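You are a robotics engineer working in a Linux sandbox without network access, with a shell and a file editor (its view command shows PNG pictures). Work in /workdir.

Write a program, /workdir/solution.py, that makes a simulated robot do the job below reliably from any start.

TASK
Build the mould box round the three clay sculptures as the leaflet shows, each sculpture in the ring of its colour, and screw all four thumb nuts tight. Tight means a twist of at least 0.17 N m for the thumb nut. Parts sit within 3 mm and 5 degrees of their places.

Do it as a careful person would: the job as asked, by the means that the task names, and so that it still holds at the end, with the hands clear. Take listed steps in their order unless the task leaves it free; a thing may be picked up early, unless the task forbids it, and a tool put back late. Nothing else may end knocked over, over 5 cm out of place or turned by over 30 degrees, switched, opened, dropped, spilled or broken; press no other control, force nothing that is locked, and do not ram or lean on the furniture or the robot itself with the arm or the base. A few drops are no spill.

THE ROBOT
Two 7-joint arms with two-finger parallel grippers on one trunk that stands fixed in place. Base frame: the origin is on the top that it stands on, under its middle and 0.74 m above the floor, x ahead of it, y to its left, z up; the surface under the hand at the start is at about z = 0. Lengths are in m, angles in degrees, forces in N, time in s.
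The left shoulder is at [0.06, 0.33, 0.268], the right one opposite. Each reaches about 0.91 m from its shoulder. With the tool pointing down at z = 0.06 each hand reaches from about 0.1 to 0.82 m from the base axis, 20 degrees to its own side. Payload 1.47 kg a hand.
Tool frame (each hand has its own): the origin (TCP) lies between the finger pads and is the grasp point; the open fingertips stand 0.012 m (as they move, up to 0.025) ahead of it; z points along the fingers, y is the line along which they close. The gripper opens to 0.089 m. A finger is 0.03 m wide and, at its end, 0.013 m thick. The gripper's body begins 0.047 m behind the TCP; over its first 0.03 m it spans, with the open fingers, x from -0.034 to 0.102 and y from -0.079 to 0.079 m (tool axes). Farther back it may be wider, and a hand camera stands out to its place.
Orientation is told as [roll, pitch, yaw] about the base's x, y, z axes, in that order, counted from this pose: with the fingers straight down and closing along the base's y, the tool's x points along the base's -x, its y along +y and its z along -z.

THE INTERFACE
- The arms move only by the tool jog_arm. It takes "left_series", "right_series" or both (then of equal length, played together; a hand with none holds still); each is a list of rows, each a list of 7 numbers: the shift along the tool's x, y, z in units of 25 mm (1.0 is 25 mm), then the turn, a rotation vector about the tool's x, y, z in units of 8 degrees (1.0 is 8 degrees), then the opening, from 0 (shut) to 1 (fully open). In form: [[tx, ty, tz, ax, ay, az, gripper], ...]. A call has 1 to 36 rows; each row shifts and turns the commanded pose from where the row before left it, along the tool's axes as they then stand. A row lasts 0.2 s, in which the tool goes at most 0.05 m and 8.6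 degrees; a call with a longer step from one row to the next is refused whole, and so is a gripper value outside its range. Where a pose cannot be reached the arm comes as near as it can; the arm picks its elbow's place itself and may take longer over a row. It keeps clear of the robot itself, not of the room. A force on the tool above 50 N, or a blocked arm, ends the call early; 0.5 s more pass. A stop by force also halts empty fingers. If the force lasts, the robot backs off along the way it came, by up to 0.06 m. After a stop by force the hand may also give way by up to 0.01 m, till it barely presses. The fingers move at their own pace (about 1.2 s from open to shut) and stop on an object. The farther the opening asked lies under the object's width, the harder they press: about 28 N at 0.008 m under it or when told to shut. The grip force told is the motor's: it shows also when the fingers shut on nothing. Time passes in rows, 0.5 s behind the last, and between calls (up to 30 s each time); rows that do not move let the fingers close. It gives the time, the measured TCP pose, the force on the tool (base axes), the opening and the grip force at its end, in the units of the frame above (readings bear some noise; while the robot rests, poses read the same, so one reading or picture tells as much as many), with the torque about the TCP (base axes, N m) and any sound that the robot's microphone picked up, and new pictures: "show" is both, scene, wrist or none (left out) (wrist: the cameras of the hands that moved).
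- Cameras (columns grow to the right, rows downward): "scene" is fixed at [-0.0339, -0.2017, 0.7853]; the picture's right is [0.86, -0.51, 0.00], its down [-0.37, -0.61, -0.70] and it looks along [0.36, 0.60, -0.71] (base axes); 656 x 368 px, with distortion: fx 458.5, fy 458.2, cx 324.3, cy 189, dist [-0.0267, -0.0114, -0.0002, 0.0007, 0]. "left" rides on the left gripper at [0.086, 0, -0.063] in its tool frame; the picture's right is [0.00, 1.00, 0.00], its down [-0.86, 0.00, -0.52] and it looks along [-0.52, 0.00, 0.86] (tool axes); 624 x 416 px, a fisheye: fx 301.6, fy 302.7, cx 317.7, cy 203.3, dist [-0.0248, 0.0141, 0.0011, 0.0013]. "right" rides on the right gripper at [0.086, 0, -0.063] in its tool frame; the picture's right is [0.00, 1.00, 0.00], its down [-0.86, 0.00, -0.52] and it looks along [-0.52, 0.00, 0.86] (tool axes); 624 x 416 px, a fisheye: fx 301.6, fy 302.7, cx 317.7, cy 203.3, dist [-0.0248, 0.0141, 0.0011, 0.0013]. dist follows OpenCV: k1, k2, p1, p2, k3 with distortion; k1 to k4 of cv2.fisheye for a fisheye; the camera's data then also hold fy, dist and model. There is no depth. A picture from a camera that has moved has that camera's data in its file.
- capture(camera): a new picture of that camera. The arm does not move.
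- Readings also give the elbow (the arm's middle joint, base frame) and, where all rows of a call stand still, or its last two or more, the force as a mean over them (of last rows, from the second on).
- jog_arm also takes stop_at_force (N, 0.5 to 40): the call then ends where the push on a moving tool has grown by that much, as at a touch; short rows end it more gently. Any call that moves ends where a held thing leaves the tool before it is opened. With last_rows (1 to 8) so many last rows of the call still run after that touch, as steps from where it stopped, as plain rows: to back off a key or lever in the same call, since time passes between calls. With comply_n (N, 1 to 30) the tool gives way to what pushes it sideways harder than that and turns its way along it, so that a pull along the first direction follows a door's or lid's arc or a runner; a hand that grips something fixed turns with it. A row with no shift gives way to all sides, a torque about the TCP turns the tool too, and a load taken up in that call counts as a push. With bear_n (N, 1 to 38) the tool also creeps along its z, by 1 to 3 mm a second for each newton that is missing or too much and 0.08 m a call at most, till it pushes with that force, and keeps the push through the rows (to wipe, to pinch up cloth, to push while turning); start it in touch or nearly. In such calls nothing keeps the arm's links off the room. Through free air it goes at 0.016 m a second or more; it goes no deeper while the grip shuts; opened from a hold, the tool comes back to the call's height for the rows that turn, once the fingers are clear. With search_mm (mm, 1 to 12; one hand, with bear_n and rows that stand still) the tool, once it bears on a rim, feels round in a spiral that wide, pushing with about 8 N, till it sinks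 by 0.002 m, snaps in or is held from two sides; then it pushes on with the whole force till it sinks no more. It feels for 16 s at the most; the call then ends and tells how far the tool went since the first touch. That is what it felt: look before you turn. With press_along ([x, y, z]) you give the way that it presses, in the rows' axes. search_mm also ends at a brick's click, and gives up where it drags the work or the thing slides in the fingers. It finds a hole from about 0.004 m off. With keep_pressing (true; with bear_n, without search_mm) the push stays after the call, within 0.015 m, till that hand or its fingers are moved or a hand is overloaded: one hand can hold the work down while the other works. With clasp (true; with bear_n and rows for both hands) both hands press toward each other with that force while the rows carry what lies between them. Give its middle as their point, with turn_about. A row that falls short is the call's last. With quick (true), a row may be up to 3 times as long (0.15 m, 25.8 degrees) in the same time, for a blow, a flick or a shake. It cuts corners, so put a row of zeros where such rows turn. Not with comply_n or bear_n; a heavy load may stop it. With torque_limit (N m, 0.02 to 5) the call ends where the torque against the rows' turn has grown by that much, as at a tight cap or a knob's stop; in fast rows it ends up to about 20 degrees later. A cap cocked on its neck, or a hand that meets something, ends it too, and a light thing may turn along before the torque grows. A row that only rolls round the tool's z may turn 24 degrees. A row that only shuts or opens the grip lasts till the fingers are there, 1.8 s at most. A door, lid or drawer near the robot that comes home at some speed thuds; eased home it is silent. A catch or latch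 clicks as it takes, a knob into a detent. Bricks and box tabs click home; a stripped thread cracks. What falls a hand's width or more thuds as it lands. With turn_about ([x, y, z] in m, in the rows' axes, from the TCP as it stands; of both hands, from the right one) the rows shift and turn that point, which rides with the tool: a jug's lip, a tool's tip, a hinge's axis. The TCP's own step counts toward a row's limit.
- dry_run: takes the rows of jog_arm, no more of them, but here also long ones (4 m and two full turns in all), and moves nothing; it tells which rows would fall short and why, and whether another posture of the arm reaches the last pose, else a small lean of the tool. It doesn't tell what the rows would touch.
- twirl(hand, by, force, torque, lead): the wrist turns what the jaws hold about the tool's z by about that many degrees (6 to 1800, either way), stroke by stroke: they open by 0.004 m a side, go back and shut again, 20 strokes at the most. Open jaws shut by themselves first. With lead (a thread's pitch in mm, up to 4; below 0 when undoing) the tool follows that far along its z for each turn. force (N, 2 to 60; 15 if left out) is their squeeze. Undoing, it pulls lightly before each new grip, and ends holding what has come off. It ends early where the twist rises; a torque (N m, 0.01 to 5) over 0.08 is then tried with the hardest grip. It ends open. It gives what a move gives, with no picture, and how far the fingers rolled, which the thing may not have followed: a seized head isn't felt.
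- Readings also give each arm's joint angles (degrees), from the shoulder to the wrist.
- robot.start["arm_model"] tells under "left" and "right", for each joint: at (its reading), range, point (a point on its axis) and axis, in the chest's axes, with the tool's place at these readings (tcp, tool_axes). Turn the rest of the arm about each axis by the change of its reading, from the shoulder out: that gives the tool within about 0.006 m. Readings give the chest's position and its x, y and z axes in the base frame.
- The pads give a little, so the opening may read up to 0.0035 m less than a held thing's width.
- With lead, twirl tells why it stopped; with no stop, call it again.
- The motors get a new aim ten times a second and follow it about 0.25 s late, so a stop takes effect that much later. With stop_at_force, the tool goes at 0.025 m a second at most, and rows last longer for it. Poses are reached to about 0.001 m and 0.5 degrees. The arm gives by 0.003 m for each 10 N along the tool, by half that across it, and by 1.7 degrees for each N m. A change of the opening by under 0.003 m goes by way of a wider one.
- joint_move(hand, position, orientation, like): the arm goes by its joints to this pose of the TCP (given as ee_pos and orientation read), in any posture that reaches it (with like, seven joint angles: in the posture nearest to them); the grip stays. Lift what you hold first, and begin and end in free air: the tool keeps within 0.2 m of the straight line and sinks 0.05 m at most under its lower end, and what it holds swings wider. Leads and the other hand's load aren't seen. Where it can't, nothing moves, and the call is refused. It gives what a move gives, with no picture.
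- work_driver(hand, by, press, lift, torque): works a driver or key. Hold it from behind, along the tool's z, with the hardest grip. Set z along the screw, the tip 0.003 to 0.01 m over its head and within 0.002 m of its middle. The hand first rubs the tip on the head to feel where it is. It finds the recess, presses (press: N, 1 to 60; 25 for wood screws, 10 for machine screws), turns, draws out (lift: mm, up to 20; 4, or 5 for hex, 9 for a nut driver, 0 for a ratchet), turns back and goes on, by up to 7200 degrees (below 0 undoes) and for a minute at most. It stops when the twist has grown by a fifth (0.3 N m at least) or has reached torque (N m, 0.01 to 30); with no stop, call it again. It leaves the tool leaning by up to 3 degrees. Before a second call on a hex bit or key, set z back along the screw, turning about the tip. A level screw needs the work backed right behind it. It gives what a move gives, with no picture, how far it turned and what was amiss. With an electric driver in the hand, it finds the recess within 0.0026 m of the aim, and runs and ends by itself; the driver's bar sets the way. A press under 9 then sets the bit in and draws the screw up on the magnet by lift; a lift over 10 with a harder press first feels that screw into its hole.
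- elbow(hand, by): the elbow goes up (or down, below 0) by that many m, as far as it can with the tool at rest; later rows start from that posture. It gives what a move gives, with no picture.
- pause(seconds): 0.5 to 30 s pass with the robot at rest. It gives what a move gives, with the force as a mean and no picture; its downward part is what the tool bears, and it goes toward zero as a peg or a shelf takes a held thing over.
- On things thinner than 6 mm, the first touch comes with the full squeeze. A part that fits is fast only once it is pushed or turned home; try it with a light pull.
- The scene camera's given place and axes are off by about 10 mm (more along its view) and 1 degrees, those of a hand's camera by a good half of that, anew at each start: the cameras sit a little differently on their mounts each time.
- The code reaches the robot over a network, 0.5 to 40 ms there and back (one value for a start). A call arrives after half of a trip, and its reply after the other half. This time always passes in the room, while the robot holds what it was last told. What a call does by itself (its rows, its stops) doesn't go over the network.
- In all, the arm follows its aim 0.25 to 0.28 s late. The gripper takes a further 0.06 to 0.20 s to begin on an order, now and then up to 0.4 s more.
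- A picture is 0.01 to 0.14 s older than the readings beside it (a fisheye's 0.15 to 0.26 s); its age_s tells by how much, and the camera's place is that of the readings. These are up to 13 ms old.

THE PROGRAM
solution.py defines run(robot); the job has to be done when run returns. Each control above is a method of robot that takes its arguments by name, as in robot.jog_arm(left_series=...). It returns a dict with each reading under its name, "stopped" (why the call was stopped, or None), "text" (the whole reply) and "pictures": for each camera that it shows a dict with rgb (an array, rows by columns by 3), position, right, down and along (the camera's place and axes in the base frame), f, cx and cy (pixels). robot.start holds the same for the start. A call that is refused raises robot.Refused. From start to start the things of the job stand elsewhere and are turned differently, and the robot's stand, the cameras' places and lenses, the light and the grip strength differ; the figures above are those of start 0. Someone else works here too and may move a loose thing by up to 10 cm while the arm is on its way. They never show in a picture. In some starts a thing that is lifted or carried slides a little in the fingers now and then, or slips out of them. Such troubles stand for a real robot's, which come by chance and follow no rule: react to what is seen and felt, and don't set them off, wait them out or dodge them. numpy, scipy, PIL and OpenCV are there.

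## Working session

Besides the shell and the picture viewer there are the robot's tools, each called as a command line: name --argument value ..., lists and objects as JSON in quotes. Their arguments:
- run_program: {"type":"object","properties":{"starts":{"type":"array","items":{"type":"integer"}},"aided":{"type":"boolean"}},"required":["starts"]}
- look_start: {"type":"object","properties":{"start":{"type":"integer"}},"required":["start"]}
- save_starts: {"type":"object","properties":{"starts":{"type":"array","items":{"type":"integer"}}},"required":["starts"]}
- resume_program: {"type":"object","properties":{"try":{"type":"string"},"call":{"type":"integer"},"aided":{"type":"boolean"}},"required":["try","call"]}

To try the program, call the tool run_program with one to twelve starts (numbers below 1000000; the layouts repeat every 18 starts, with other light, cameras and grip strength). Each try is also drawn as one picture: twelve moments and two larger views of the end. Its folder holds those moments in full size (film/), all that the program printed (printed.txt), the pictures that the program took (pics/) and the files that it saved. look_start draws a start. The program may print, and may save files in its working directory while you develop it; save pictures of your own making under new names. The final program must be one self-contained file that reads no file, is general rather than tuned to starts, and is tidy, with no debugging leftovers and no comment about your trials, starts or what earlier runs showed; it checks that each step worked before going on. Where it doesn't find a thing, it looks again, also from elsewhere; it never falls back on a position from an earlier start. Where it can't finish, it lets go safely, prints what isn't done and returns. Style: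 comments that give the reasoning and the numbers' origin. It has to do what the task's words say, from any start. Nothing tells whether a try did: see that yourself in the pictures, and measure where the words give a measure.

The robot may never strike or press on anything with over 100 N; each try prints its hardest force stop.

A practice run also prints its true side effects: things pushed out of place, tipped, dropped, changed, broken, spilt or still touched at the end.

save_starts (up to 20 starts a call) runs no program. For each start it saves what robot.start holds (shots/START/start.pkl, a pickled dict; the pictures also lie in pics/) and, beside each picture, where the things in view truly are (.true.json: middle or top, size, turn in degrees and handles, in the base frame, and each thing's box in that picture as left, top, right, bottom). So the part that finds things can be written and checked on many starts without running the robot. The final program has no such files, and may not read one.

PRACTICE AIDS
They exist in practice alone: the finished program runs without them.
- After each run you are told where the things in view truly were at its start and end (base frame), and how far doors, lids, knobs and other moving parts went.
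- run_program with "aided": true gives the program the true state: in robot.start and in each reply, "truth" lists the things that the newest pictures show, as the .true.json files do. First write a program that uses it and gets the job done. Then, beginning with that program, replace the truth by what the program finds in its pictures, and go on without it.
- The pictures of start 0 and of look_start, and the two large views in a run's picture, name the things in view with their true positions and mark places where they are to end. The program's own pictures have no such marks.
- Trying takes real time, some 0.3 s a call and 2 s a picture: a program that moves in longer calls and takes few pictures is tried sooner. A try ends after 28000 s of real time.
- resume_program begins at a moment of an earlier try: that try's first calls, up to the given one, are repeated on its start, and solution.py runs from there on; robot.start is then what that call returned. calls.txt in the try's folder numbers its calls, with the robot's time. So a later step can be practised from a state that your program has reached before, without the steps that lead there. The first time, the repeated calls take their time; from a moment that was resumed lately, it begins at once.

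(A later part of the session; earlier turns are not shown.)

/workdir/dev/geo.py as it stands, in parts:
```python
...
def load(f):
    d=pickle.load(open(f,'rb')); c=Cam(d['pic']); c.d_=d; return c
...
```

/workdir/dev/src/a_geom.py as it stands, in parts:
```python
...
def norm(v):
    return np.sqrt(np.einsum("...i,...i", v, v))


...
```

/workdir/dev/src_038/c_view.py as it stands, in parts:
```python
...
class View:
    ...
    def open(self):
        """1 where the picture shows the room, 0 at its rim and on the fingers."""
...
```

View /workdir/v/a.png

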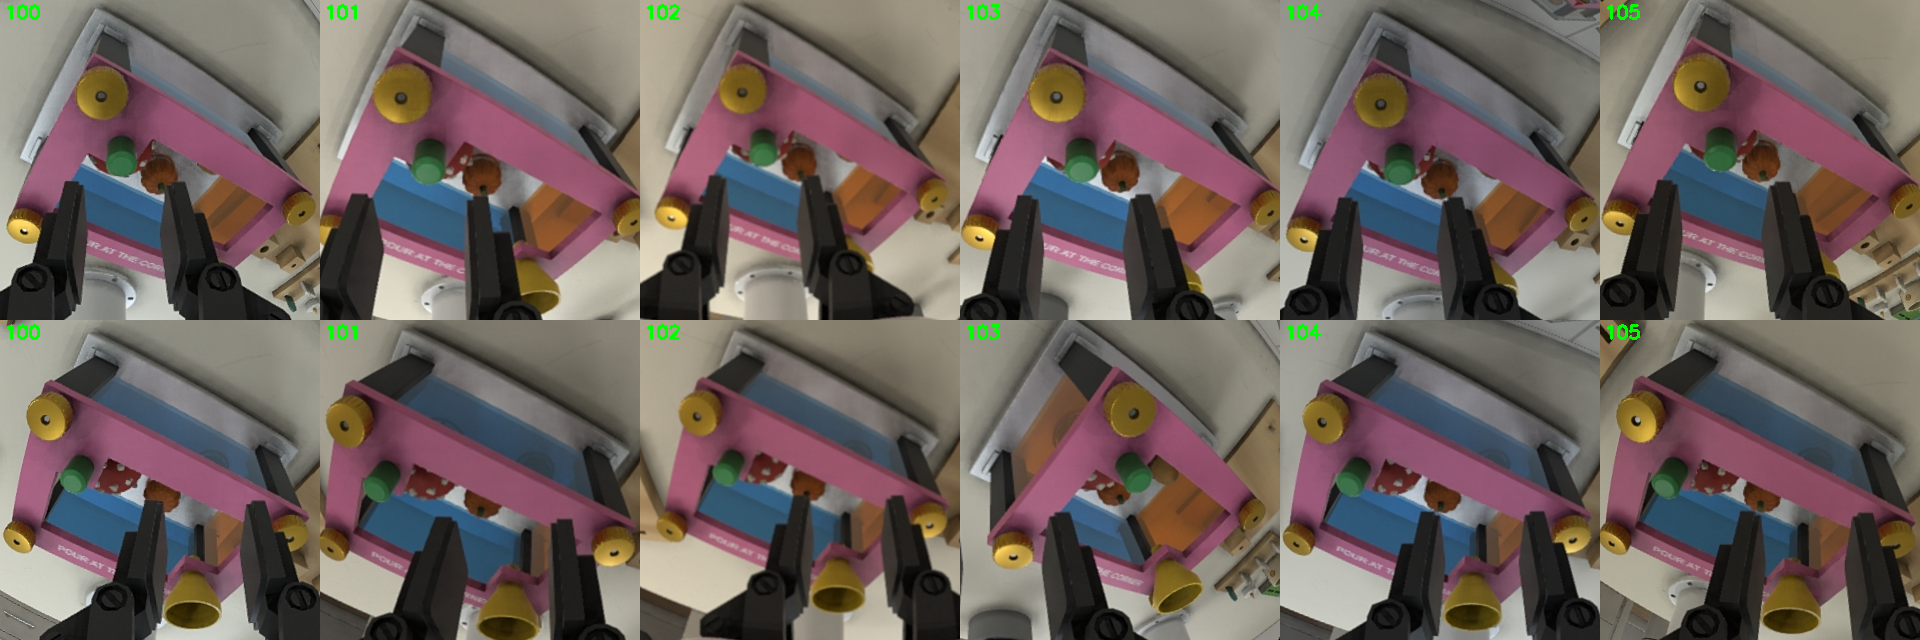

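```bash
cd /workdir/dev; cat > fin2.py <<'E'
import sys,glob,json,cv2,numpy as np
# the box before the frame goes on: run:x,y ...
def proj(j,p):
    q=(np.array(p)-j['position'])@np.array([j['right'],j['down'],j['along']]).T; r=np.hypot(*q[:2]); t=np.arctan2(r,q[2]); return (q[:2]/r*t*j['f']+[j['cx'],j['cy']]).astype(int),np.linalg.norm(q)
ims=[]
for a in sys.argv[1:]:
    r,p=a.split(':'); p=[*map(float,p.split(',')),0.04]
    tw=[int(l.split()[0]) for l in open(f'/workdir/runs/{r}/calls.txt') if 'twirl' in l][0]
    fs=sorted(glob.glob(f'/workdir/runs/{r}/pics/*left.png'),key=lambda f:int(f.split('/')[-1].split('_')[0])); got=[]
    for f in fs:
        if int(f.split('/')[-1].split('_')[0])>tw: break
        j=json.load(open(f[:-3]+'json')); (x,y),d=proj(j,p)
        if d<.3 and 150<x<470 and 60<y<330:
            c=cv2.copyMakeBorder(cv2.imread(f),130,130,130,130,0)[y:y+260,x:x+260].copy(); h=cv2.cvtColor(c,cv2.COLOR_BGR2HSV)
            if ((h[...,0]>155)&(h[...,0]<172)&(h[...,1]>70)).mean()<.03: cv2.putText(c,r.split('start')[1],(4,18),0,.6,(0,255,0),2); got.append(c)
    ims.append(np.vstack([got[-1],got[-9]]))
cv2.imwrite('/workdir/v/a.png',np.hstack(ims))
E
python3 fin2.py 040_start100:.308,.419 040_start101:.308,.441 040_start102:.326,.427 040_start103:.329,.046 040_start104:.341,.441 040_start105:.306,.436; sed -n 50,110p ../runs/040_start100/calls.txt | awk '{printf "%s:%s:%s ",$1,$2,substr($4,1,3)}'; ls ../runs/040_start100/pics | grep png | head -32 | tr '\n' ' '
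```

```text
50:85.2:jog 51:88.3:jog 52:89.5:jog 53:90.7:jog 54:92.0:jog 55:92.0:dry 56:93.3:jog 57:93.3:cap 58:93.4:dry 59:94.9:jog 60:94.9:cap 61:96.3:dry 62:99.8:jog 63:99.8:cap 64:104.3:jog 65:105.6:jog 66:107.0:jog 67:108.3:jog 68:108.3:dry 69:113.9:jog 70:113.9:cap 71:113.9:dry 72:115.8:jog 73:115.8:cap 74:121.7:jog 75:122.8:jog 76:124.0:jog 77:125.1:jog 78:127.4:jog 79:128.5:jog 80:129.7:jog 81:131.0:jog 82:131.0:dry 83:132.3:jog 84:132.3:cap 85:132.4:dry 86:133.9:jog 87:133.9:cap 88:134.5:dry 89:137.4:jog 90:137.4:cap 91:141.6:jog 92:142.8:jog 93:143.9:jog 94:145.0:jog 95:146.8:jog 96:148.5:jog 97:150.0:jog 98:150.0:dry 99:153.0:jog 100:153.0:cap 101:153.0:dry 102:155.9:jog 103:156.0:cap 104:156.0:dry 105:158.9:jog 106:158.9:cap 107:162.4:dry 108:168.5:jog 109:168.6:cap 110:168.6:dry 000_left.png 000_right.png 000_scene.png 005_left.png 008_left.png 012_left.png 015_left.png 019_left.png 022_left.png 026_left.png 031_left.png 041_left.png 044_left.png 055_left.png 059_left.png 070_left.png 074_left.png 077_left.png 086_left.png 089_left.png 102_left.png 105_left.png 109_left.png 121_left.png 124_left.png 127_left.png 131_left.png 135_left.png 139_left.png 143_left.png 153_left.png 156_left.png 
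```

View /workdir/v/a.png

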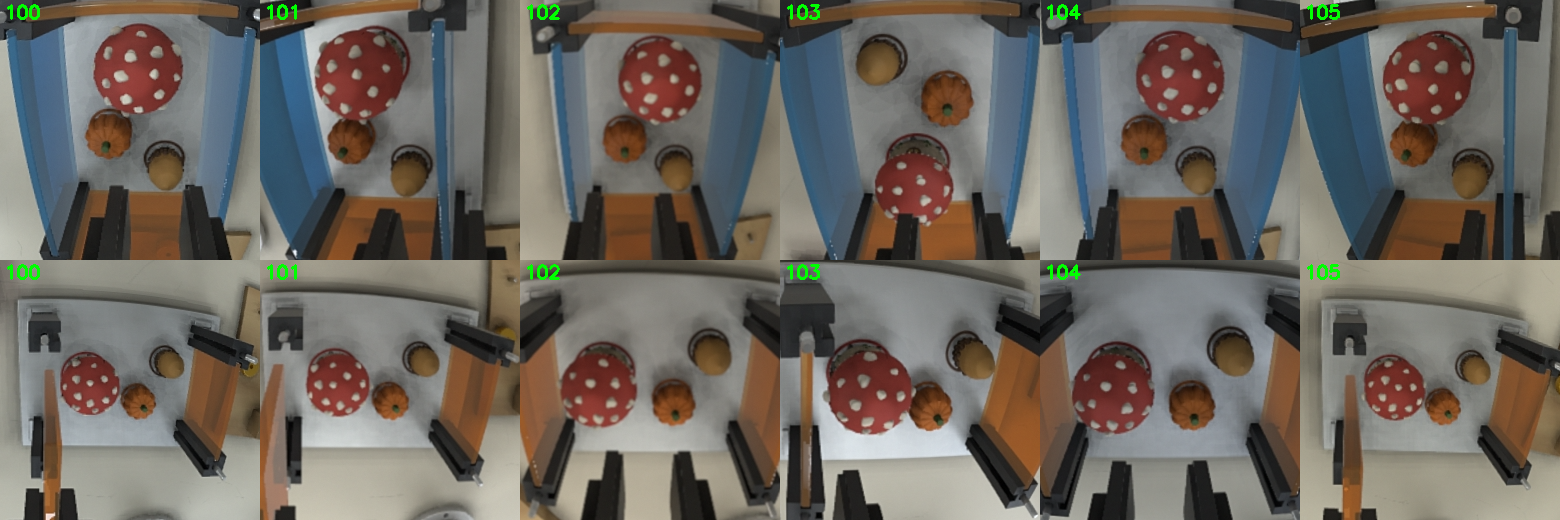

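```bash
cd /workdir/runs/040_start100/pics; python3 - <<'E'
import cv2,numpy as np
fs=['012','102','105','109','131','143']
ims=[cv2.resize(cv2.imread(f+'_left.png'),(468,312)) for f in fs]
for f,i in zip(fs,ims): cv2.putText(i,f,(4,18),0,.6,(0,255,0),2)
cv2.imwrite('/workdir/v/a.png',np.vstack([np.hstack(ims[:3]),np.hstack(ims[3:])]))
E
```

```text
(no output)
```

View /workdir/v/a.png

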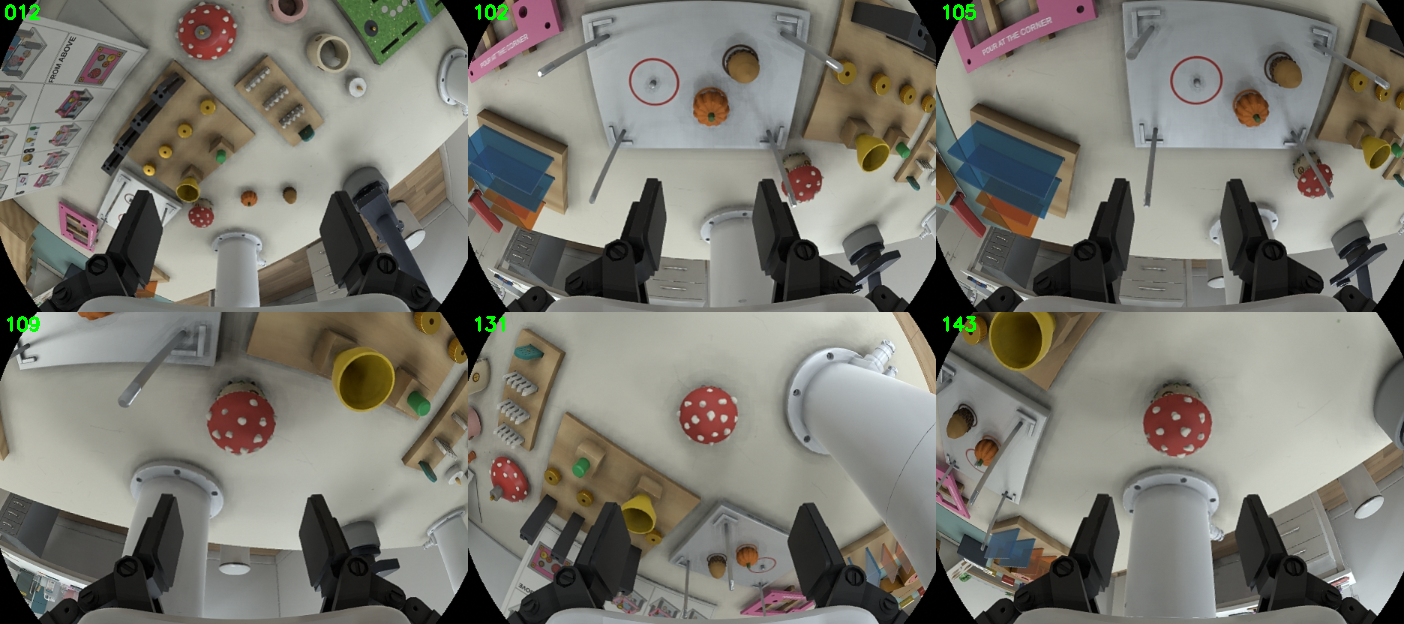

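run_program --starts '[106,107,108,109,110,111,112,113,114,115,116,117]'

```text
start 106: the program ran to its end; ended at 1307 s after 789 calls; force stops 0; side effects: none; picture: runs/041_start106/film.png
truly, at the start (base frame, m): mould box base middle [0.327, 0.435, 0.057], turned -85.0 degrees; clay cottage middle [0.161, 0.263, 0.028], turned -86.0 degrees; clay pumpkin middle [0.235, 0.21, 0.017], turned -56.0 degrees; clay acorn middle [0.215, 0.088, 0.019], turned -87.0 degrees; corner post middle [0.443, 0.285, 0.048], turned -88.0 degrees; corner post middle [0.445, 0.233, 0.048], turned -88.0 degrees; corner post middle [0.447, 0.182, 0.048], turned -88.0 degrees; corner post middle [0.449, 0.13, 0.048], turned -88.0 degrees; short wall middle [0.118, 0.722, 0.045], turned -123.0 degrees; short wall middle [0.153, 0.7, 0.045], turned -123.0 degrees; long wall middle [0.188, 0.677, 0.045], turned -123.0 degrees; long wall middle [0.224, 0.654, 0.045], turned -123.0 degrees; clamp frame middle [0.413, 0.697, 0.018], turned -119.0 degrees; pouring funnel middle [0.315, 0.238, 0.039], turned -88.0 degrees; depth pin middle [0.318, 0.158, 0.031], turned -88.0 degrees; thumb nut middle [0.38, 0.289, 0.015], turned -88.0 degrees
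truly, at the end (base frame, m): mould box base middle [0.323, 0.435, 0.057], turned -86.0 degrees; clay cottage middle [0.322, 0.472, 0.042], turned -159.0 degrees; clay pumpkin middle [0.304, 0.417, 0.031], turned -53.0 degrees; clay acorn middle [0.349, 0.395, 0.033], turned -23.0 degrees; corner post middle [0.266, 0.508, 0.054], turned -90.0 degrees; corner post middle [0.37, 0.516, 0.054], turned -174.0 degrees; corner post middle [0.381, 0.36, 0.054], turned 94.0 degrees; corner post middle [0.277, 0.353, 0.054], turned 8.0 degrees; short wall middle [0.318, 0.512, 0.054], turned -175.0 degrees; short wall middle [0.33, 0.357, 0.054], turned -176.0 degrees; long wall middle [0.376, 0.437, 0.054], turned -86.0 degrees; long wall middle [0.271, 0.43, 0.054], turned -86.0 degrees; clamp frame middle [0.324, 0.435, 0.098], turned -86.0 degrees; pouring funnel middle [0.302, 0.38, 0.109], turned -70.0 degrees; depth pin middle [0.345, 0.489, 0.101], turned -25.0 degrees; thumb nut middle [0.266, 0.508, 0.109], turned -43.0 degrees
thumb nut: the grip on the thumb nut is 0 mm wide
thumb nut: the fingers touched something above the thumb nut
thumb nut: the fingers touched something above the thumb nut
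The mould box is built.

start 107: the program ran to its end; ended at 1310 s after 762 calls; force stops 0; side effects: none; picture: runs/041_start107/film.png
truly, at the start (base frame, m): mould box base middle [0.269, 0.431, 0.057], turned -80.0 degrees; clay cottage middle [0.209, 0.251, 0.028], turned -76.0 degrees; clay pumpkin middle [0.088, 0.221, 0.017], turned -99.0 degrees; clay acorn middle [0.088, 0.164, 0.019], turned -64.0 degrees; corner post middle [0.416, 0.267, 0.048], turned -92.0 degrees; corner post middle [0.415, 0.215, 0.048], turned -92.0 degrees; corner post middle [0.413, 0.163, 0.048], turned -92.0 degrees; corner post middle [0.411, 0.111, 0.048], turned -92.0 degrees; short wall middle [0.177, 0.713, 0.045], turned -117.0 degrees; short wall middle [0.214, 0.694, 0.045], turned -117.0 degrees; long wall middle [0.252, 0.674, 0.045], turned -117.0 degrees; long wall middle [0.289, 0.655, 0.045], turned -117.0 degrees; clamp frame middle [0.504, 0.669, 0.018], turned -72.0 degrees; pouring funnel middle [0.285, 0.228, 0.039], turned -92.0 degrees; depth pin middle [0.283, 0.148, 0.031], turned -92.0 degrees; thumb nut middle [0.353, 0.275, 0.015], turned -92.0 degrees
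truly, at the end (base frame, m): mould box base middle [0.268, 0.43, 0.057], turned -80.0 degrees; clay cottage middle [0.263, 0.468, 0.042], turned -95.0 degrees; clay pumpkin middle [0.251, 0.411, 0.031], turned -36.0 degrees; corner post middle [0.305, 0.516, 0.054], turned -170.0 degrees; corner post middle [0.203, 0.497, 0.054], turned -85.0 degrees; corner post middle [0.23, 0.344, 0.054], turned 11.0 degrees; corner post middle [0.333, 0.363, 0.054], turned 100.0 degrees; short wall middle [0.254, 0.506, 0.054], turned -169.0 degrees; short wall middle [0.281, 0.353, 0.054], turned -170.0 degrees; long wall middle [0.319, 0.44, 0.054], turned -79.0 degrees; long wall middle [0.216, 0.42, 0.054], turned -80.0 degrees; clamp frame middle [0.268, 0.43, 0.098], turned -79.0 degrees; pouring funnel middle [0.252, 0.374, 0.109], turned -63.0 degrees; depth pin middle [0.284, 0.486, 0.101], turned -19.0 degrees; thumb nut middle [0.231, 0.344, 0.109], turned -102.0 degrees; thumb nut middle [0.333, 0.363, 0.109], turned -87.0 degrees
The mould box is built.

start 108: the program ran to its end; ended at 1334 s after 779 calls; force stops 0; side effects: none; picture: runs/041_start108/film.png
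truly, at the start (base frame, m): mould box base middle [0.265, 0.441, 0.057], turned -92.0 degrees; clay cottage middle [0.208, 0.282, 0.028], turned -103.0 degrees; clay pumpkin middle [0.102, 0.194, 0.017], turned -81.0 degrees; clay acorn middle [0.168, 0.142, 0.019], turned -71.0 degrees; corner post middle [0.447, 0.272, 0.048], turned -99.0 degrees; corner post middle [0.439, 0.221, 0.048], turned -99.0 degrees; corner post middle [0.431, 0.17, 0.048], turned -99.0 degrees; corner post middle [0.422, 0.118, 0.048], turned -99.0 degrees; short wall middle [0.112, 0.708, 0.045], turned -118.0 degrees; short wall middle [0.149, 0.688, 0.045], turned -118.0 degrees; long wall middle [0.186, 0.668, 0.045], turned -118.0 degrees; long wall middle [0.223, 0.648, 0.045], turned -118.0 degrees; clamp frame middle [0.427, 0.683, 0.018], turned -106.0 degrees; pouring funnel middle [0.312, 0.25, 0.039], turned -99.0 degrees; depth pin middle [0.299, 0.172, 0.031], turned -99.0 degrees; thumb nut middle [0.386, 0.288, 0.015], turned -99.0 degrees
truly, at the end (base frame, m): mould box base middle [0.263, 0.441, 0.057], turned -92.0 degrees; clay cottage middle [0.267, 0.478, 0.042], turned -167.0 degrees; clay pumpkin middle [0.243, 0.425, 0.031], turned -41.0 degrees; clay acorn middle [0.283, 0.398, 0.033], turned -60.0 degrees; corner post middle [0.214, 0.521, 0.054], turned -93.0 degrees; corner post middle [0.318, 0.517, 0.054], turned 177.0 degrees; corner post middle [0.208, 0.365, 0.054], turned -1.0 degrees; corner post middle [0.311, 0.361, 0.054], turned 91.0 degrees; short wall middle [0.26, 0.363, 0.054], turned 177.0 degrees; short wall middle [0.267, 0.519, 0.054], turned 178.0 degrees; long wall middle [0.21, 0.443, 0.054], turned -92.0 degrees; long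 wall middle [0.314, 0.44, 0.054], turned -93.0 degrees; clamp frame middle [0.263, 0.44, 0.098], turned -93.0 degrees; pouring funnel middle [0.235, 0.39, 0.109], turned -55.0 degrees; depth pin middle [0.292, 0.491, 0.101], turned -47.0 degrees; thumb nut middle [0.312, 0.361, 0.109], turned -106.0 degrees
The mould box is built.

start 109: the program ran to its end; ended at 1341 s after 734 calls; force stops 0; side effects: none; picture: runs/041_start109/film.png
truly, at the start (base frame, m): mould box base middle [0.346, 0.433, 0.057], turned -100.0 degrees; clay cottage middle [0.192, 0.29, 0.028], turned -89.0 degrees; clay pumpkin middle [0.108, 0.209, 0.017], turned -60.0 degrees; clay acorn middle [0.198, 0.166, 0.019], turned -79.0 degrees; corner post middle [0.409, 0.275, 0.048], turned -90.0 degrees; corner post middle [0.409, 0.223, 0.048], turned -90.0 degrees; corner post middle [0.409, 0.171, 0.048], turned -90.0 degrees; corner post middle [0.409, 0.119, 0.048], turned -90.0 degrees; short wall middle [0.17, 0.707, 0.045], turned -100.0 degrees; short wall middle [0.212, 0.699, 0.045], turned -100.0 degrees; long wall middle [0.253, 0.692, 0.045], turned -100.0 degrees; long wall middle [0.294, 0.685, 0.045], turned -100.0 degrees; clamp frame middle [0.456, 0.67, 0.018], turned -78.0 degrees; pouring funnel middle [0.279, 0.232, 0.039], turned -90.0 degrees; depth pin middle [0.279, 0.152, 0.031], turned -90.0 degrees; thumb nut middle [0.346, 0.281, 0.015], turned -90.0 degrees
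truly, at the end (base frame, m): mould box base middle [0.345, 0.434, 0.057], turned -100.0 degrees; clay cottage middle [0.354, 0.471, 0.042], turned 174.0 degrees; clay pumpkin middle [0.323, 0.422, 0.031], turned -7.0 degrees; clay acorn middle [0.359, 0.388, 0.033], turned -50.0 degrees; corner post middle [0.308, 0.52, 0.054], turned -101.0 degrees; corner post middle [0.411, 0.501, 0.054], turned 169.0 degrees; corner post middle [0.382, 0.348, 0.054], turned 78.0 degrees; corner post middle [0.28, 0.367, 0.054], turned -9.0 degrees; short wall middle [0.332, 0.357, 0.054], turned 170.0 degrees; short wall middle [0.359, 0.51, 0.054], turned 170.0 degrees; long wall middle [0.295, 0.443, 0.054], turned -100.0 degrees; long wall middle [0.397, 0.424, 0.054], turned -100.0 degrees; clamp frame middle [0.346, 0.434, 0.098], turned -101.0 degrees; pouring funnel middle [0.31, 0.387, 0.109], turned -69.0 degrees; depth pin middle [0.381, 0.48, 0.101], turned -40.0 degrees; thumb nut middle [0.308, 0.52, 0.109], turned -68.0 degrees
pumpkin: the grip on the pumpkin is 0 mm wide
The mould box is built.

start 110: the program ran to its end; ended at 1409 s after 854 calls; force stops 0; side effects: none; picture: runs/041_start110/film.png
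truly, at the start (base frame, m): mould box base middle [0.267, 0.436, 0.057], turned -97.0 degrees; clay cottage middle [0.166, 0.279, 0.028], turned -82.0 degrees; clay pumpkin middle [0.117, 0.193, 0.017], turned -116.0 degrees; clay acorn middle [0.146, 0.133, 0.019], turned -104.0 degrees; corner post middle [0.403, 0.281, 0.048], turned -84.0 degrees; corner post middle [0.409, 0.23, 0.048], turned -84.0 degrees; corner post middle [0.415, 0.178, 0.048], turned -84.0 degrees; corner post middle [0.421, 0.126, 0.048], turned -84.0 degrees; short wall middle [0.187, 0.649, 0.045], turned -88.0 degrees; short wall middle [0.228, 0.65, 0.045], turned -88.0 degrees; long wall middle [0.27, 0.652, 0.045], turned -88.0 degrees; long wall middle [0.312, 0.653, 0.045], turned -88.0 degrees; clamp frame middle [0.467, 0.68, 0.018], turned -104.0 degrees; pouring funnel middle [0.279, 0.224, 0.039], turned -84.0 degrees; depth pin middle [0.288, 0.145, 0.031], turned -84.0 degrees; thumb nut middle [0.34, 0.28, 0.015], turned -84.0 degrees
truly, at the end (base frame, m): mould box base middle [0.266, 0.435, 0.057], turned -97.0 degrees; clay cottage middle [0.273, 0.473, 0.042], turned -130.0 degrees; clay pumpkin middle [0.245, 0.422, 0.031], turned -107.0 degrees; clay acorn middle [0.283, 0.391, 0.033], turned -66.0 degrees; corner post middle [0.223, 0.519, 0.054], turned -97.0 degrees; corner post middle [0.326, 0.507, 0.054], turned 170.0 degrees; corner post middle [0.205, 0.364, 0.054], turned -6.0 degrees; corner post middle [0.308, 0.352, 0.054], turned 85.0 degrees; short wall middle [0.274, 0.513, 0.054], turned 174.0 degrees; short wall middle [0.257, 0.358, 0.054], turned 173.0 degrees; long wall middle [0.317, 0.429, 0.054], turned -96.0 degrees; long wall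 middle [0.214, 0.441, 0.054], turned -96.0 degrees; clamp frame middle [0.266, 0.436, 0.098], turned -96.0 degrees; pouring funnel middle [0.235, 0.388, 0.109], turned -52.0 degrees; depth pin middle [0.298, 0.485, 0.101], turned -21.0 degrees; thumb nut middle [0.205, 0.364, 0.109], turned -78.0 degrees
thumb nut: the grip on the thumb nut is 0 mm wide
The mould box is built.

start 111: the program ran to its end; ended at 1322 s after 710 calls; force stops 0; side effects: none; picture: runs/041_start111/film.png
truly, at the start (base frame, m): mould box base middle [0.292, 0.422, 0.057], turned -87.0 degrees; clay cottage middle [0.151, 0.261, 0.028], turned -56.0 degrees; clay pumpkin middle [0.168, 0.185, 0.017], turned -62.0 degrees; clay acorn middle [0.215, 0.116, 0.019], turned -77.0 degrees; corner post middle [0.413, 0.268, 0.048], turned -90.0 degrees; corner post middle [0.413, 0.216, 0.048], turned -90.0 degrees; corner post middle [0.413, 0.164, 0.048], turned -90.0 degrees; corner post middle [0.413, 0.112, 0.048], turned -90.0 degrees; short wall middle [0.176, 0.644, 0.045], turned -69.0 degrees; short wall middle [0.215, 0.659, 0.045], turned -69.0 degrees; long wall middle [0.254, 0.674, 0.045], turned -69.0 degrees; long wall middle [0.293, 0.689, 0.045], turned -69.0 degrees; clamp frame middle [0.456, 0.671, 0.018], turned -84.0 degrees; pouring funnel middle [0.283, 0.225, 0.039], turned -90.0 degrees; depth pin middle [0.283, 0.145, 0.031], turned -90.0 degrees; thumb nut middle [0.35, 0.274, 0.015], turned -90.0 degrees
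truly, at the end (base frame, m): mould box base middle [0.289, 0.42, 0.057], turned -89.0 degrees; clay cottage middle [0.29, 0.458, 0.042], turned -103.0 degrees; clay pumpkin middle [0.269, 0.403, 0.031], turned -31.0 degrees; clay acorn middle [0.312, 0.379, 0.033], turned 5.0 degrees; corner post middle [0.235, 0.497, 0.054], turned -89.0 degrees; corner post middle [0.339, 0.499, 0.054], turned -177.0 degrees; corner post middle [0.239, 0.341, 0.054], turned 6.0 degrees; corner post middle [0.343, 0.343, 0.054], turned 90.0 degrees; short wall middle [0.292, 0.342, 0.054], turned -179.0 degrees; short wall middle [0.287, 0.498, 0.054], turned -179.0 degrees; long wall middle [0.341, 0.421, 0.054], turned -88.0 degrees; long wall middle [0.237, 0.42, 0.054], turned -89.0 degrees; clamp frame middle [0.289, 0.42, 0.098], turned -88.0 degrees; pouring funnel middle [0.265, 0.367, 0.109], turned -60.0 degrees; depth pin middle [0.313, 0.473, 0.101], turned -28.0 degrees; thumb nut middle [0.239, 0.341, 0.109], turned -77.0 degrees
short wall: the short wall is not seen to sit as it should
The mould box is built.

start 112: the program ran to its end; ended at 1242 s after 746 calls; force stops 0; side effects: none; picture: runs/041_start112/film.png
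truly, at the start (base frame, m): mould box base middle [0.318, 0.447, 0.057], turned -93.0 degrees; clay cottage middle [0.17, 0.371, 0.028], turned -121.0 degrees; clay pumpkin middle [0.222, 0.196, 0.017], turned -121.0 degrees; clay acorn middle [0.138, 0.194, 0.019], turned -51.0 degrees; corner post middle [0.416, 0.277, 0.048], turned -88.0 degrees; corner post middle [0.418, 0.225, 0.048], turned -88.0 degrees; corner post middle [0.42, 0.173, 0.048], turned -88.0 degrees; corner post middle [0.422, 0.121, 0.048], turned -88.0 degrees; short wall middle [0.158, 0.68, 0.045], turned -100.0 degrees; short wall middle [0.199, 0.672, 0.045], turned -100.0 degrees; long wall middle [0.241, 0.665, 0.045], turned -100.0 degrees; long wall middle [0.282, 0.658, 0.045], turned -100.0 degrees; clamp frame middle [0.431, 0.701, 0.018], turned -83.0 degrees; pouring funnel middle [0.288, 0.229, 0.039], turned -88.0 degrees; depth pin middle [0.291, 0.149, 0.031], turned -88.0 degrees; thumb nut middle [0.353, 0.28, 0.015], turned -88.0 degrees
truly, at the end (base frame, m): mould box base middle [0.318, 0.446, 0.057], turned -93.0 degrees; clay cottage middle [0.323, 0.484, 0.042], turned 116.0 degrees; clay pumpkin middle [0.298, 0.432, 0.031], turned 174.0 degrees; corner post middle [0.271, 0.528, 0.054], turned -95.0 degrees; corner post middle [0.375, 0.521, 0.054], turned 174.0 degrees; corner post middle [0.262, 0.372, 0.054], turned -6.0 degrees; corner post middle [0.366, 0.365, 0.054], turned 84.0 degrees; short wall middle [0.314, 0.369, 0.054], turned 177.0 degrees; short wall middle [0.323, 0.525, 0.054], turned 177.0 degrees; long wall middle [0.267, 0.449, 0.054], turned -93.0 degrees; long wall middle [0.371, 0.443, 0.054], turned -93.0 degrees; clamp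 frame middle [0.318, 0.447, 0.098], turned -93.0 degrees; pouring funnel middle [0.289, 0.397, 0.109], turned -50.0 degrees; depth pin middle [0.347, 0.497, 0.101], turned -33.0 degrees; thumb nut middle [0.271, 0.527, 0.109], turned -20.0 degrees; thumb nut middle [0.262, 0.372, 0.109], turned -101.0 degrees
The mould box is built.

start 113: the program ran to its end; ended at 1417 s after 1025 calls; force stops 0; side effects: none; picture: runs/041_start113/film.png
truly, at the start (base frame, m): mould box base middle [0.252, 0.437, 0.057], turned -105.0 degrees; clay cottage middle [0.137, 0.259, 0.028], turned -84.0 degrees; clay pumpkin middle [0.152, 0.192, 0.017], turned -91.0 degrees; clay acorn middle [0.075, 0.194, 0.019], turned -102.0 degrees; corner post middle [0.407, 0.277, 0.048], turned -86.0 degrees; corner post middle [0.411, 0.225, 0.048], turned -86.0 degrees; corner post middle [0.414, 0.173, 0.048], turned -86.0 degrees; corner post middle [0.418, 0.122, 0.048], turned -86.0 degrees; short wall middle [0.125, 0.672, 0.045], turned -73.0 degrees; short wall middle [0.165, 0.684, 0.045], turned -73.0 degrees; long wall middle [0.205, 0.696, 0.045], turned -73.0 degrees; long wall middle [0.246, 0.709, 0.045], turned -73.0 degrees; clamp frame middle [0.434, 0.708, 0.018], turned -57.0 degrees; pouring funnel middle [0.281, 0.225, 0.039], turned -86.0 degrees; depth pin middle [0.286, 0.145, 0.031], turned -86.0 degrees; thumb nut middle [0.344, 0.279, 0.015], turned -86.0 degrees
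truly, at the end (base frame, m): mould box base middle [0.252, 0.437, 0.057], turned -104.0 degrees; clay cottage middle [0.263, 0.473, 0.042], turned -66.0 degrees; clay acorn middle [0.263, 0.391, 0.033], turned 68.0 degrees; corner post middle [0.221, 0.526, 0.054], turned -104.0 degrees; corner post middle [0.321, 0.499, 0.054], turned 163.0 degrees; corner post middle [0.182, 0.374, 0.054], turned -16.0 degrees; corner post middle [0.282, 0.348, 0.054], turned 78.0 degrees; short wall middle [0.271, 0.513, 0.054], turned 166.0 degrees; short wall middle [0.232, 0.361, 0.054], turned 166.0 degrees; long wall middle [0.301, 0.424, 0.054], turned -104.0 degrees; long wall middle [0.202, 0.451, 0.054], turned -104.0 degrees; clamp frame middle [0.251, 0.437, 0.098], turned -104.0 degrees; pouring funnel middle [0.281, 0.225, 0.039], turned -86.0 degrees; depth pin middle [0.286, 0.145, 0.031], turned -86.0 degrees; thumb nut middle [0.283, 0.348, 0.109], turned -97.0 degrees; thumb nut middle [0.221, 0.525, 0.109], turned -54.0 degrees
thumb nut: the thumb nut is out of reach of the upright hand
thumb nut: out of reach
thumb nut: the thumb nut is out of reach of the upright hand
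thumb nut: the thumb nut is out of reach of the upright hand
thumb nut: the thumb nut is out of reach of the upright hand
thumb nut: the thumb nut is out of reach of the upright hand
thumb nut: the thumb nut is out of reach of the upright hand
thumb nut: the thumb nut is out of reach of the upright hand
thumb nut: the thumb nut is out of reach of the upright hand
thumb nut: the thumb nut is out of reach of the upright hand
thumb nut: the thumb nut is out of reach of the upright hand
thumb nut: the thumb nut is out of reach of the upright hand
thumb nut: the thumb nut is out of reach of the upright hand
thumb nut: the thumb nut is out of reach of the upright hand
thumb nut: the thumb nut is out of reach of the upright hand
thumb nut: the thumb nut is out of reach of the upright hand
Stopped, as the thumb nut could not be fitted. Not done: thumb nut, funnel, depth pin.

start 114: the program ran to its end; ended at 1110 s after 688 calls; force stops 0; side effects: none; picture: runs/041_start114/film.png
truly, at the start (base frame, m): mould box base middle [0.286, 0.415, 0.057], turned -95.0 degrees; clay cottage middle [0.142, 0.244, 0.028], turned -89.0 degrees; clay pumpkin middle [0.225, 0.269, 0.017], turned -84.0 degrees; clay acorn middle [0.207, 0.103, 0.019], turned -72.0 degrees; corner post middle [0.413, 0.268, 0.048], turned -90.0 degrees; corner post middle [0.413, 0.216, 0.048], turned -90.0 degrees; corner post middle [0.413, 0.164, 0.048], turned -90.0 degrees; corner post middle [0.413, 0.112, 0.048], turned -90.0 degrees; short wall middle [0.15, 0.675, 0.045], turned -111.0 degrees; short wall middle [0.189, 0.66, 0.045], turned -111.0 degrees; long wall middle [0.229, 0.645, 0.045], turned -111.0 degrees; long wall middle [0.268, 0.63, 0.045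], turned -111.0 degrees; clamp frame middle [0.441, 0.713, 0.018], turned -111.0 degrees; pouring funnel middle [0.283, 0.225, 0.039], turned -90.0 degrees; depth pin middle [0.283, 0.145, 0.031], turned -90.0 degrees; thumb nut middle [0.35, 0.274, 0.015], turned -90.0 degrees
truly, at the end (base frame, m): mould box base middle [0.287, 0.415, 0.057], turned -96.0 degrees; clay cottage middle [0.292, 0.453, 0.042], turned -140.0 degrees; clay pumpkin middle [0.265, 0.401, 0.031], turned -76.0 degrees; clay acorn middle [0.304, 0.371, 0.033], turned -51.0 degrees; corner post middle [0.243, 0.498, 0.054], turned -92.0 degrees; corner post middle [0.346, 0.488, 0.054], turned 176.0 degrees; corner post middle [0.227, 0.343, 0.054], turned -7.0 degrees; corner post middle [0.331, 0.333, 0.054], turned 82.0 degrees; short wall middle [0.295, 0.493, 0.054], turned 174.0 degrees; short wall middle [0.279, 0.338, 0.054], turned 174.0 degrees; long wall middle [0.339, 0.41, 0.054], turned -96.0 degrees; long wall middle [0.235, 0.421, 0.054], turned -96.0 degrees; clamp frame middle [0.286, 0.415, 0.098], turned -96.0 degrees; pouring funnel middle [0.255, 0.366, 0.109], turned -81.0 degrees; depth pin middle [0.318, 0.464, 0.101], turned -36.0 degrees; thumb nut middle [0.227, 0.343, 0.109], turned -77.0 degrees
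The mould box is built.

start 115: the program ran to its end; ended at 1470 s after 873 calls; force stops 0; side effects: none; picture: runs/041_start115/film.png
truly, at the start (base frame, m): mould box base middle [0.31, 0.431, 0.057], turned -96.0 degrees; clay cottage middle [0.165, 0.304, 0.028], turned -97.0 degrees; clay pumpkin middle [0.214, 0.175, 0.017], turned -104.0 degrees; clay acorn middle [0.143, 0.193, 0.019], turned -85.0 degrees; corner post middle [0.441, 0.283, 0.048], turned -90.0 degrees; corner post middle [0.442, 0.231, 0.048], turned -90.0 degrees; corner post middle [0.442, 0.179, 0.048], turned -90.0 degrees; corner post middle [0.442, 0.127, 0.048], turned -90.0 degrees; short wall middle [0.13, 0.681, 0.045], turned -84.0 degrees; short wall middle [0.172, 0.686, 0.045], turned -84.0 degrees; long wall middle [0.214, 0.69, 0.045], turned -84.0 degrees; long wall middle [0.256, 0.694, 0.045], turned -84.0 degrees; clamp frame middle [0.449, 0.686, 0.018], turned -60.0 degrees; pouring funnel middle [0.312, 0.238, 0.039], turned -90.0 degrees; depth pin middle [0.312, 0.158, 0.031], turned -90.0 degrees; thumb nut middle [0.378, 0.288, 0.015], turned -90.0 degrees
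truly, at the end (base frame, m): mould box base middle [0.31, 0.429, 0.057], turned -97.0 degrees; clay cottage middle [0.317, 0.467, 0.042], turned 172.0 degrees; clay pumpkin middle [0.289, 0.415, 0.031], turned -91.0 degrees; clay acorn middle [0.327, 0.385, 0.033], turned 84.0 degrees; corner post middle [0.268, 0.513, 0.054], turned -94.0 degrees; corner post middle [0.371, 0.501, 0.054], turned 171.0 degrees; corner post middle [0.25, 0.357, 0.054], turned -8.0 degrees; corner post middle [0.353, 0.346, 0.054], turned 86.0 degrees; short wall middle [0.301, 0.351, 0.054], turned 174.0 degrees; short wall middle [0.319, 0.507, 0.054], turned 173.0 degrees; long wall middle [0.259, 0.434, 0.054], turned -97.0 degrees; long wall middle [0.362, 0.424, 0.054], turned -97.0 degrees; clamp frame middle [0.31, 0.428, 0.098], turned -97.0 degrees; pouring funnel middle [0.278, 0.379, 0.109], turned -81.0 degrees; depth pin middle [0.343, 0.477, 0.101], turned -36.0 degrees; thumb nut middle [0.267, 0.512, 0.109], turned -53.0 degrees
The mould box is built.

start 116: the program ran to its end; ended at 699 s after 442 calls; force stops 0; side effects: none; picture: runs/041_start116/film.png
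truly, at the start (base frame, m): mould box base middle [0.307, 0.423, 0.057], turned -98.0 degrees; clay cottage middle [0.169, 0.348, 0.028], turned -93.0 degrees; clay pumpkin middle [0.217, 0.186, 0.017], turned -54.0 degrees; clay acorn middle [0.139, 0.214, 0.019], turned -84.0 degrees; corner post middle [0.413, 0.268, 0.048], turned -90.0 degrees; corner post middle [0.413, 0.216, 0.048], turned -90.0 degrees; corner post middle [0.413, 0.164, 0.048], turned -90.0 degrees; corner post middle [0.413, 0.112, 0.048], turned -90.0 degrees; short wall middle [0.121, 0.702, 0.045], turned -103.0 degrees; short wall middle [0.162, 0.693, 0.045], turned -103.0 degrees; long wall middle [0.203, 0.684, 0.045], turned -103.0 degrees; long wall middle [0.244, 0.675, 0.045], turned -103.0 degrees; clamp frame middle [0.424, 0.685, 0.018], turned -110.0 degrees; pouring funnel middle [0.283, 0.225, 0.039], turned -90.0 degrees; depth pin middle [0.283, 0.145, 0.031], turned -90.0 degrees; thumb nut middle [0.35, 0.274, 0.015], turned -90.0 degrees
truly, at the end (base frame, m): mould box base middle [0.307, 0.422, 0.057], turned -98.0 degrees; clay cottage middle [0.169, 0.348, 0.028], turned -93.0 degrees; clay pumpkin middle [0.284, 0.41, 0.031], turned -64.0 degrees; clay acorn middle [0.322, 0.378, 0.033], turned -71.0 degrees; corner post middle [0.413, 0.268, 0.048], turned -90.0 degrees; corner post middle [0.413, 0.216, 0.048], turned -90.0 degrees; corner post middle [0.413, 0.164, 0.048], turned -90.0 degrees; corner post middle [0.413, 0.112, 0.048], turned -90.0 degrees; short wall middle [0.121, 0.702, 0.045], turned -103.0 degrees; short wall middle [0.162, 0.693, 0.045], turned -103.0 degrees; clamp frame middle [0.424, 0.685, 0.018], turned -110.0 degrees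; pouring funnel middle [0.283, 0.225, 0.039], turned -90.0 degrees; depth pin middle [0.283, 0.145, 0.031], turned -90.0 degrees; thumb nut middle [0.35, 0.274, 0.015], turned -90.0 degrees; thumb nut middle [0.35, 0.218, 0.015], turned -90.0 degrees; thumb nut middle [0.35, 0.162, 0.015], turned -90.0 degrees
cottage: the fingers touched something above the cottage
cottage: out of reach
cottage: out of reach
cottage: no way was found to grip the cottage
cottage: the fingers touched something above the cottage
cottage: out of reach
cottage: no way was found to grip the cottage
cottage: the fingers touched something above the cottage
cottage: out of reach
cottage: no way was found to grip the cottage
cottage: the fingers touched something above the cottage
cottage: out of reach
cottage: no way was found to grip the cottage
cottage: the fingers touched something above the cottage
cottage: out of reach
cottage: no way was found to grip the cottage
Stopped, as the cottage could not be fitted. Not done: cottage, corner post, short wall, long wall, clamp frame, thumb nut, funnel, depth pin.

start 117: the program ran to its end; ended at 1487 s after 894 calls; force stops 0; side effects: none; picture: runs/041_start117/film.png
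truly, at the start (base frame, m): mould box base middle [0.268, 0.444, 0.057], turned -91.0 degrees; clay cottage middle [0.184, 0.284, 0.028], turned -97.0 degrees; clay pumpkin middle [0.152, 0.169, 0.017], turned -94.0 degrees; clay acorn middle [0.071, 0.192, 0.019], turned -68.0 degrees; corner post middle [0.453, 0.298, 0.048], turned -87.0 degrees; corner post middle [0.456, 0.246, 0.048], turned -87.0 degrees; corner post middle [0.458, 0.194, 0.048], turned -87.0 degrees; corner post middle [0.461, 0.142, 0.048], turned -87.0 degrees; short wall middle [0.125, 0.659, 0.045], turned -72.0 degrees; short wall middle [0.164, 0.672, 0.045], turned -72.0 degrees; long wall middle [0.204, 0.685, 0.045], turned -72.0 degrees; long wall middle [0.244, 0.699, 0.045], turned -72.0 degrees; clamp frame middle [0.374, 0.742, 0.018], turned -96.0 degrees; pouring funnel middle [0.325, 0.248, 0.039], turned -87.0 degrees; depth pin middle [0.33, 0.168, 0.031], turned -87.0 degrees; thumb nut middle [0.389, 0.301, 0.015], turned -87.0 degrees
truly, at the end (base frame, m): mould box base middle [0.267, 0.444, 0.057], turned -91.0 degrees; clay cottage middle [0.27, 0.482, 0.042], turned -142.0 degrees; clay pumpkin middle [0.247, 0.428, 0.031], turned -52.0 degrees; clay acorn middle [0.288, 0.402, 0.033], turned 157.0 degrees; corner post middle [0.216, 0.523, 0.054], turned -91.0 degrees; corner post middle [0.32, 0.521, 0.054], turned -180.0 degrees; corner post middle [0.214, 0.367, 0.054], turned -2.0 degrees; corner post middle [0.318, 0.365, 0.054], turned 88.0 degrees; short wall middle [0.268, 0.522, 0.054], turned 179.0 degrees; short wall middle [0.265, 0.366, 0.054], turned 179.0 degrees; long wall middle [0.319, 0.442, 0.054], turned -91.0 degrees; long wall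 middle [0.215, 0.445, 0.054], turned -91.0 degrees; clamp frame middle [0.267, 0.444, 0.098], turned -91.0 degrees; pouring funnel middle [0.241, 0.393, 0.109], turned -56.0 degrees; depth pin middle [0.294, 0.496, 0.101], turned -31.0 degrees; thumb nut middle [0.32, 0.521, 0.109], turned -85.0 degrees
acorn: the grip on the acorn is 0 mm wide
acorn: out of reach
acorn: out of reach
acorn: out of reach
The mould box is built.
```

```bash
cd /workdir/runs; ls -d *start5 *start8 *start26 *start23 2>/dev/null; for d in 022_start5 021_start5; do echo $d; grep -nE "stroke ends|DONE|SETBACK" $d/log.txt | tail -14 | cut -c1-150; done; grep -nE "PLAN cottage" -A14 027_start8/log.txt | cut -c1-200 | head -24; grep -nE "PLAN cottage" 026_start2/log.txt 030_start26/log.txt | head; grep -h " dry " */log.txt | sed -E 's/[0-9.]+/N/g' | cut -c1-210 | sort | uniq -c | sort -rn | head -12
```

```text
017_start5
018_start5
021_start5
022_start5
027_start8
030_start26
022_start5
779:SETBACK no way was found to grip the long wall
829:SETBACK no way was found to grip the long wall
879:SETBACK no way was found to grip the long wall
929:SETBACK no way was found to grip the long wall
979:SETBACK no way was found to grip the long wall
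1029:SETBACK no way was found to grip the long wall
1077:SETBACK no way was found to grip the long wall
1125:SETBACK no way was found to grip the long wall
1173:SETBACK no way was found to grip the long wall
1221:SETBACK no way was found to grip the long wall
1269:SETBACK no way was found to grip the long wall
1317:SETBACK no way was found to grip the long wall
1365:SETBACK no way was found to grip the long wall
1413:SETBACK no way was found to grip the long wall
021_start5
296:SETBACK no way was found to grip the short wall
333:SETBACK no way was found to grip the short wall
370:SETBACK no way was found to grip the short wall
407:SETBACK no way was found to grip the short wall
444:SETBACK no way was found to grip the short wall
481:SETBACK no way was found to grip the short wall
518:SETBACK no way was found to grip the short wall
555:SETBACK no way was found to grip the short wall
592:SETBACK no way was found to grip the short wall
629:SETBACK no way was found to grip the short wall
666:SETBACK no way was found to grip the short wall
703:SETBACK no way was found to grip the short wall
740:SETBACK no way was found to grip the short wall
741:SETBACK the short wall could not be fitted
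369:PLAN cottage cost 31.4 REST tilt 0 [ 115.    9.   42. -185.    2.   22.    0.] [ 136.  -64.   42. -176.   -2.   22.    0.]
370-  #275 458s jog_a L12 p[215.3 355.2 159.9] o[  2.2 -20.7 177.5] F[-0.3 -0.4  0.6] T0.01 w66.5  
371-  #276 459s elbow hand=left by=0.3 p[215.3 355.1 159.8] o[  2.4 -20.9 177.3] F[-0.1 -0.6  0.1] T-0.01 w66.5  {'left hand out of reach, approached as far as the arm can': 'row 1'}
372-  #277 460s jog_a L2 p[174.4 347.5 124.2] o[   0.1  -22.7 -176.5] F[-0.9  0.8  0.1] T-0.01 w66.5  
373-  #278 461s elbow hand=left by=0.3 p[174.5 347.5 123.8] o[   0.2  -22.6 -176.5] F[-0.7 -0.5  0.7] T0.03 w66.5  {'left hand out of reach, approached as far as the arm can': 'row 1'}
374-  #279 capture
375-refit True 0.59/148 cottage [169.6 347.5  27.5] yaw 3.4 tilt 0.0 | err [ 0.6 -0.5 -0.5] yaw -93.0 tilt 0
376-  #280 465s jog_a L10 stop_a=7.0 p[173.1 348.2  50.8] o[   0.2  -22.6 -176.5] F[0.  0.2 0.3] T-0.01 w66.5  
377-     miss [-0.1  0.5  0.1] [-0.2  0.1  0.1]
378-  #281 466s jog_a L5 stop_a=7.0 p[174.4 347.8  41.7] o[   0.2  -22.3 -176.5] F[0.2 0.8 2.1] T0.03 w66.5 STOP row 5 : force 
379-  #282 468s jog_a L1 p[174.  348.   41.9] o[   0.1  -22.4 -176.5] F[-0.2  0.1  0.5] T0.0 w52.3  
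380-  #283 469s jog_a L2 stop_a=14.0 p[174.6 347.1  62.3] o[   0.2  -23.  -176.5] F[-0.2 -0.1 -1.4] T-0.02 w52.3  
381-     miss [ 0.2 -0.7  0.6] [-0.   0.7  0. ]
382-  #285 473s jog_a L13 p[261.5 253.3 192.2] o[  0.1 -21.7 164.6] F[ 1.  -0.1  0.4] T0.03 w67.4  {'heard': 'thud'}
383-  #286 474s jog_a L1 p[261.6 253.4 192.3] o[  0.1 -21.6 164.7] F[-0.1 -0.   0.2] T-0.01 w0.0  
--
415:PLAN cottage cost 12.2 REST tilt 80 [ 197.  -44.   33. -292.  -19.    7.    0.] [ 146.   82.   35. -142.  -15.   20.    0.]
416-  #312 526s jog_a L36 p[202.  193.4 122.7] o[ 0.1 20.1 24. ] F[ 0.6 -0.1 -0.3] T-0.02 w66.4  
417-  #313 527s jog_a L2 p[202.  193.3 122.8] o[ 0.1 20.1 24. ] F[-0.1 -0.1  0. ] T0.0 w66.4  
418-  #314 capture
419-refit True 0.68/189 cottage [194.7 189.6  27. ] yaw 114.1 tilt 125.0 | err [-0.3 -0.4  0. ] yaw 49.0 tilt 124
420-  #315 531s jog_a L11 stop_a=7.0 p[200.1 192.8  41.2] o[ 0.1 20.1 24.1] F[-1.2  0.  -0.3] T-0.01 w66.4  
421-     miss [-1.6  0.  -0.6] [ 0.   0.2 -0.1]
422-  #316 532s jog_a L3 stop_a=7.0 p[203.3 192.2  39.1] o[ 0.1 20.1 24.1] F[ 0.6 -0.1  0.1] T0.01 w66.4  
     31   #N dry left hand would fall short: row N, N, N (row N: the arm would meet the other arm; short by N m and N degrees; another posture of the arm reaches the last pose)
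     26   #N dry left hand would fall short: row N, N (row N: the arm would meet the other arm; short by N m and N degrees; another posture of the arm reaches the last pose)
     20   #N dry left hand would fall short: row N, N, N, N, N, N (row N: the arm would meet the other arm; short by N m and N degrees; another posture of the arm reaches the last pose)
     18   #N dry left hand would fall short: row N, N, N, N, N (row N: the arm would meet the other arm; short by N m and N degrees; another posture of the arm reaches the last pose)
     18   #N dry left hand would fall short: row N, N (row N: the arm would meet the other arm; short by N m and N degrees; no clear posture reaches the last pose from here; it does with the tool turned by [-N, -N, N] 
     18   #N dry left hand would fall short: row N (row N: the arm would meet the robot's body; short by N m and N degrees; another posture of the arm reaches the last pose)
     14   #N dry left hand would fall short: row N (row N: the arm would meet the robot's body; short by N m and N degrees; no clear posture reaches the last pose from here)
     12   #N dry left hand would fall short: row N, N, N, N (row N: the arm would meet the other arm; short by N m and N degrees; another posture of the arm reaches the last pose)
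     11   #N dry left hand would fall short: row N, N, N (row N: the arm would meet the other arm; short by N m and N degrees; no clear posture reaches the last pose from here; it does with the tool turned by [-N, N, -
     10   #N dry left hand would fall short: row N (row N: the arm would meet the robot's body; short by N m and N degrees; no clear posture reaches the last pose from here; it does with the tool turned by [N, N, N] de
      9   #N dry left hand would fall short: row N, N, N (row N: the arm would meet the other arm; short by N m and N degrees; no clear posture reaches the last pose from here; it does with the tool turned by [-N, -N, 
      8   #N dry left hand would fall short: row N (row N: the arm would meet the other arm; short by N m and N degrees; another posture of the arm reaches the last pose)grep: 030_start26/log.txt: No such file or directory
```

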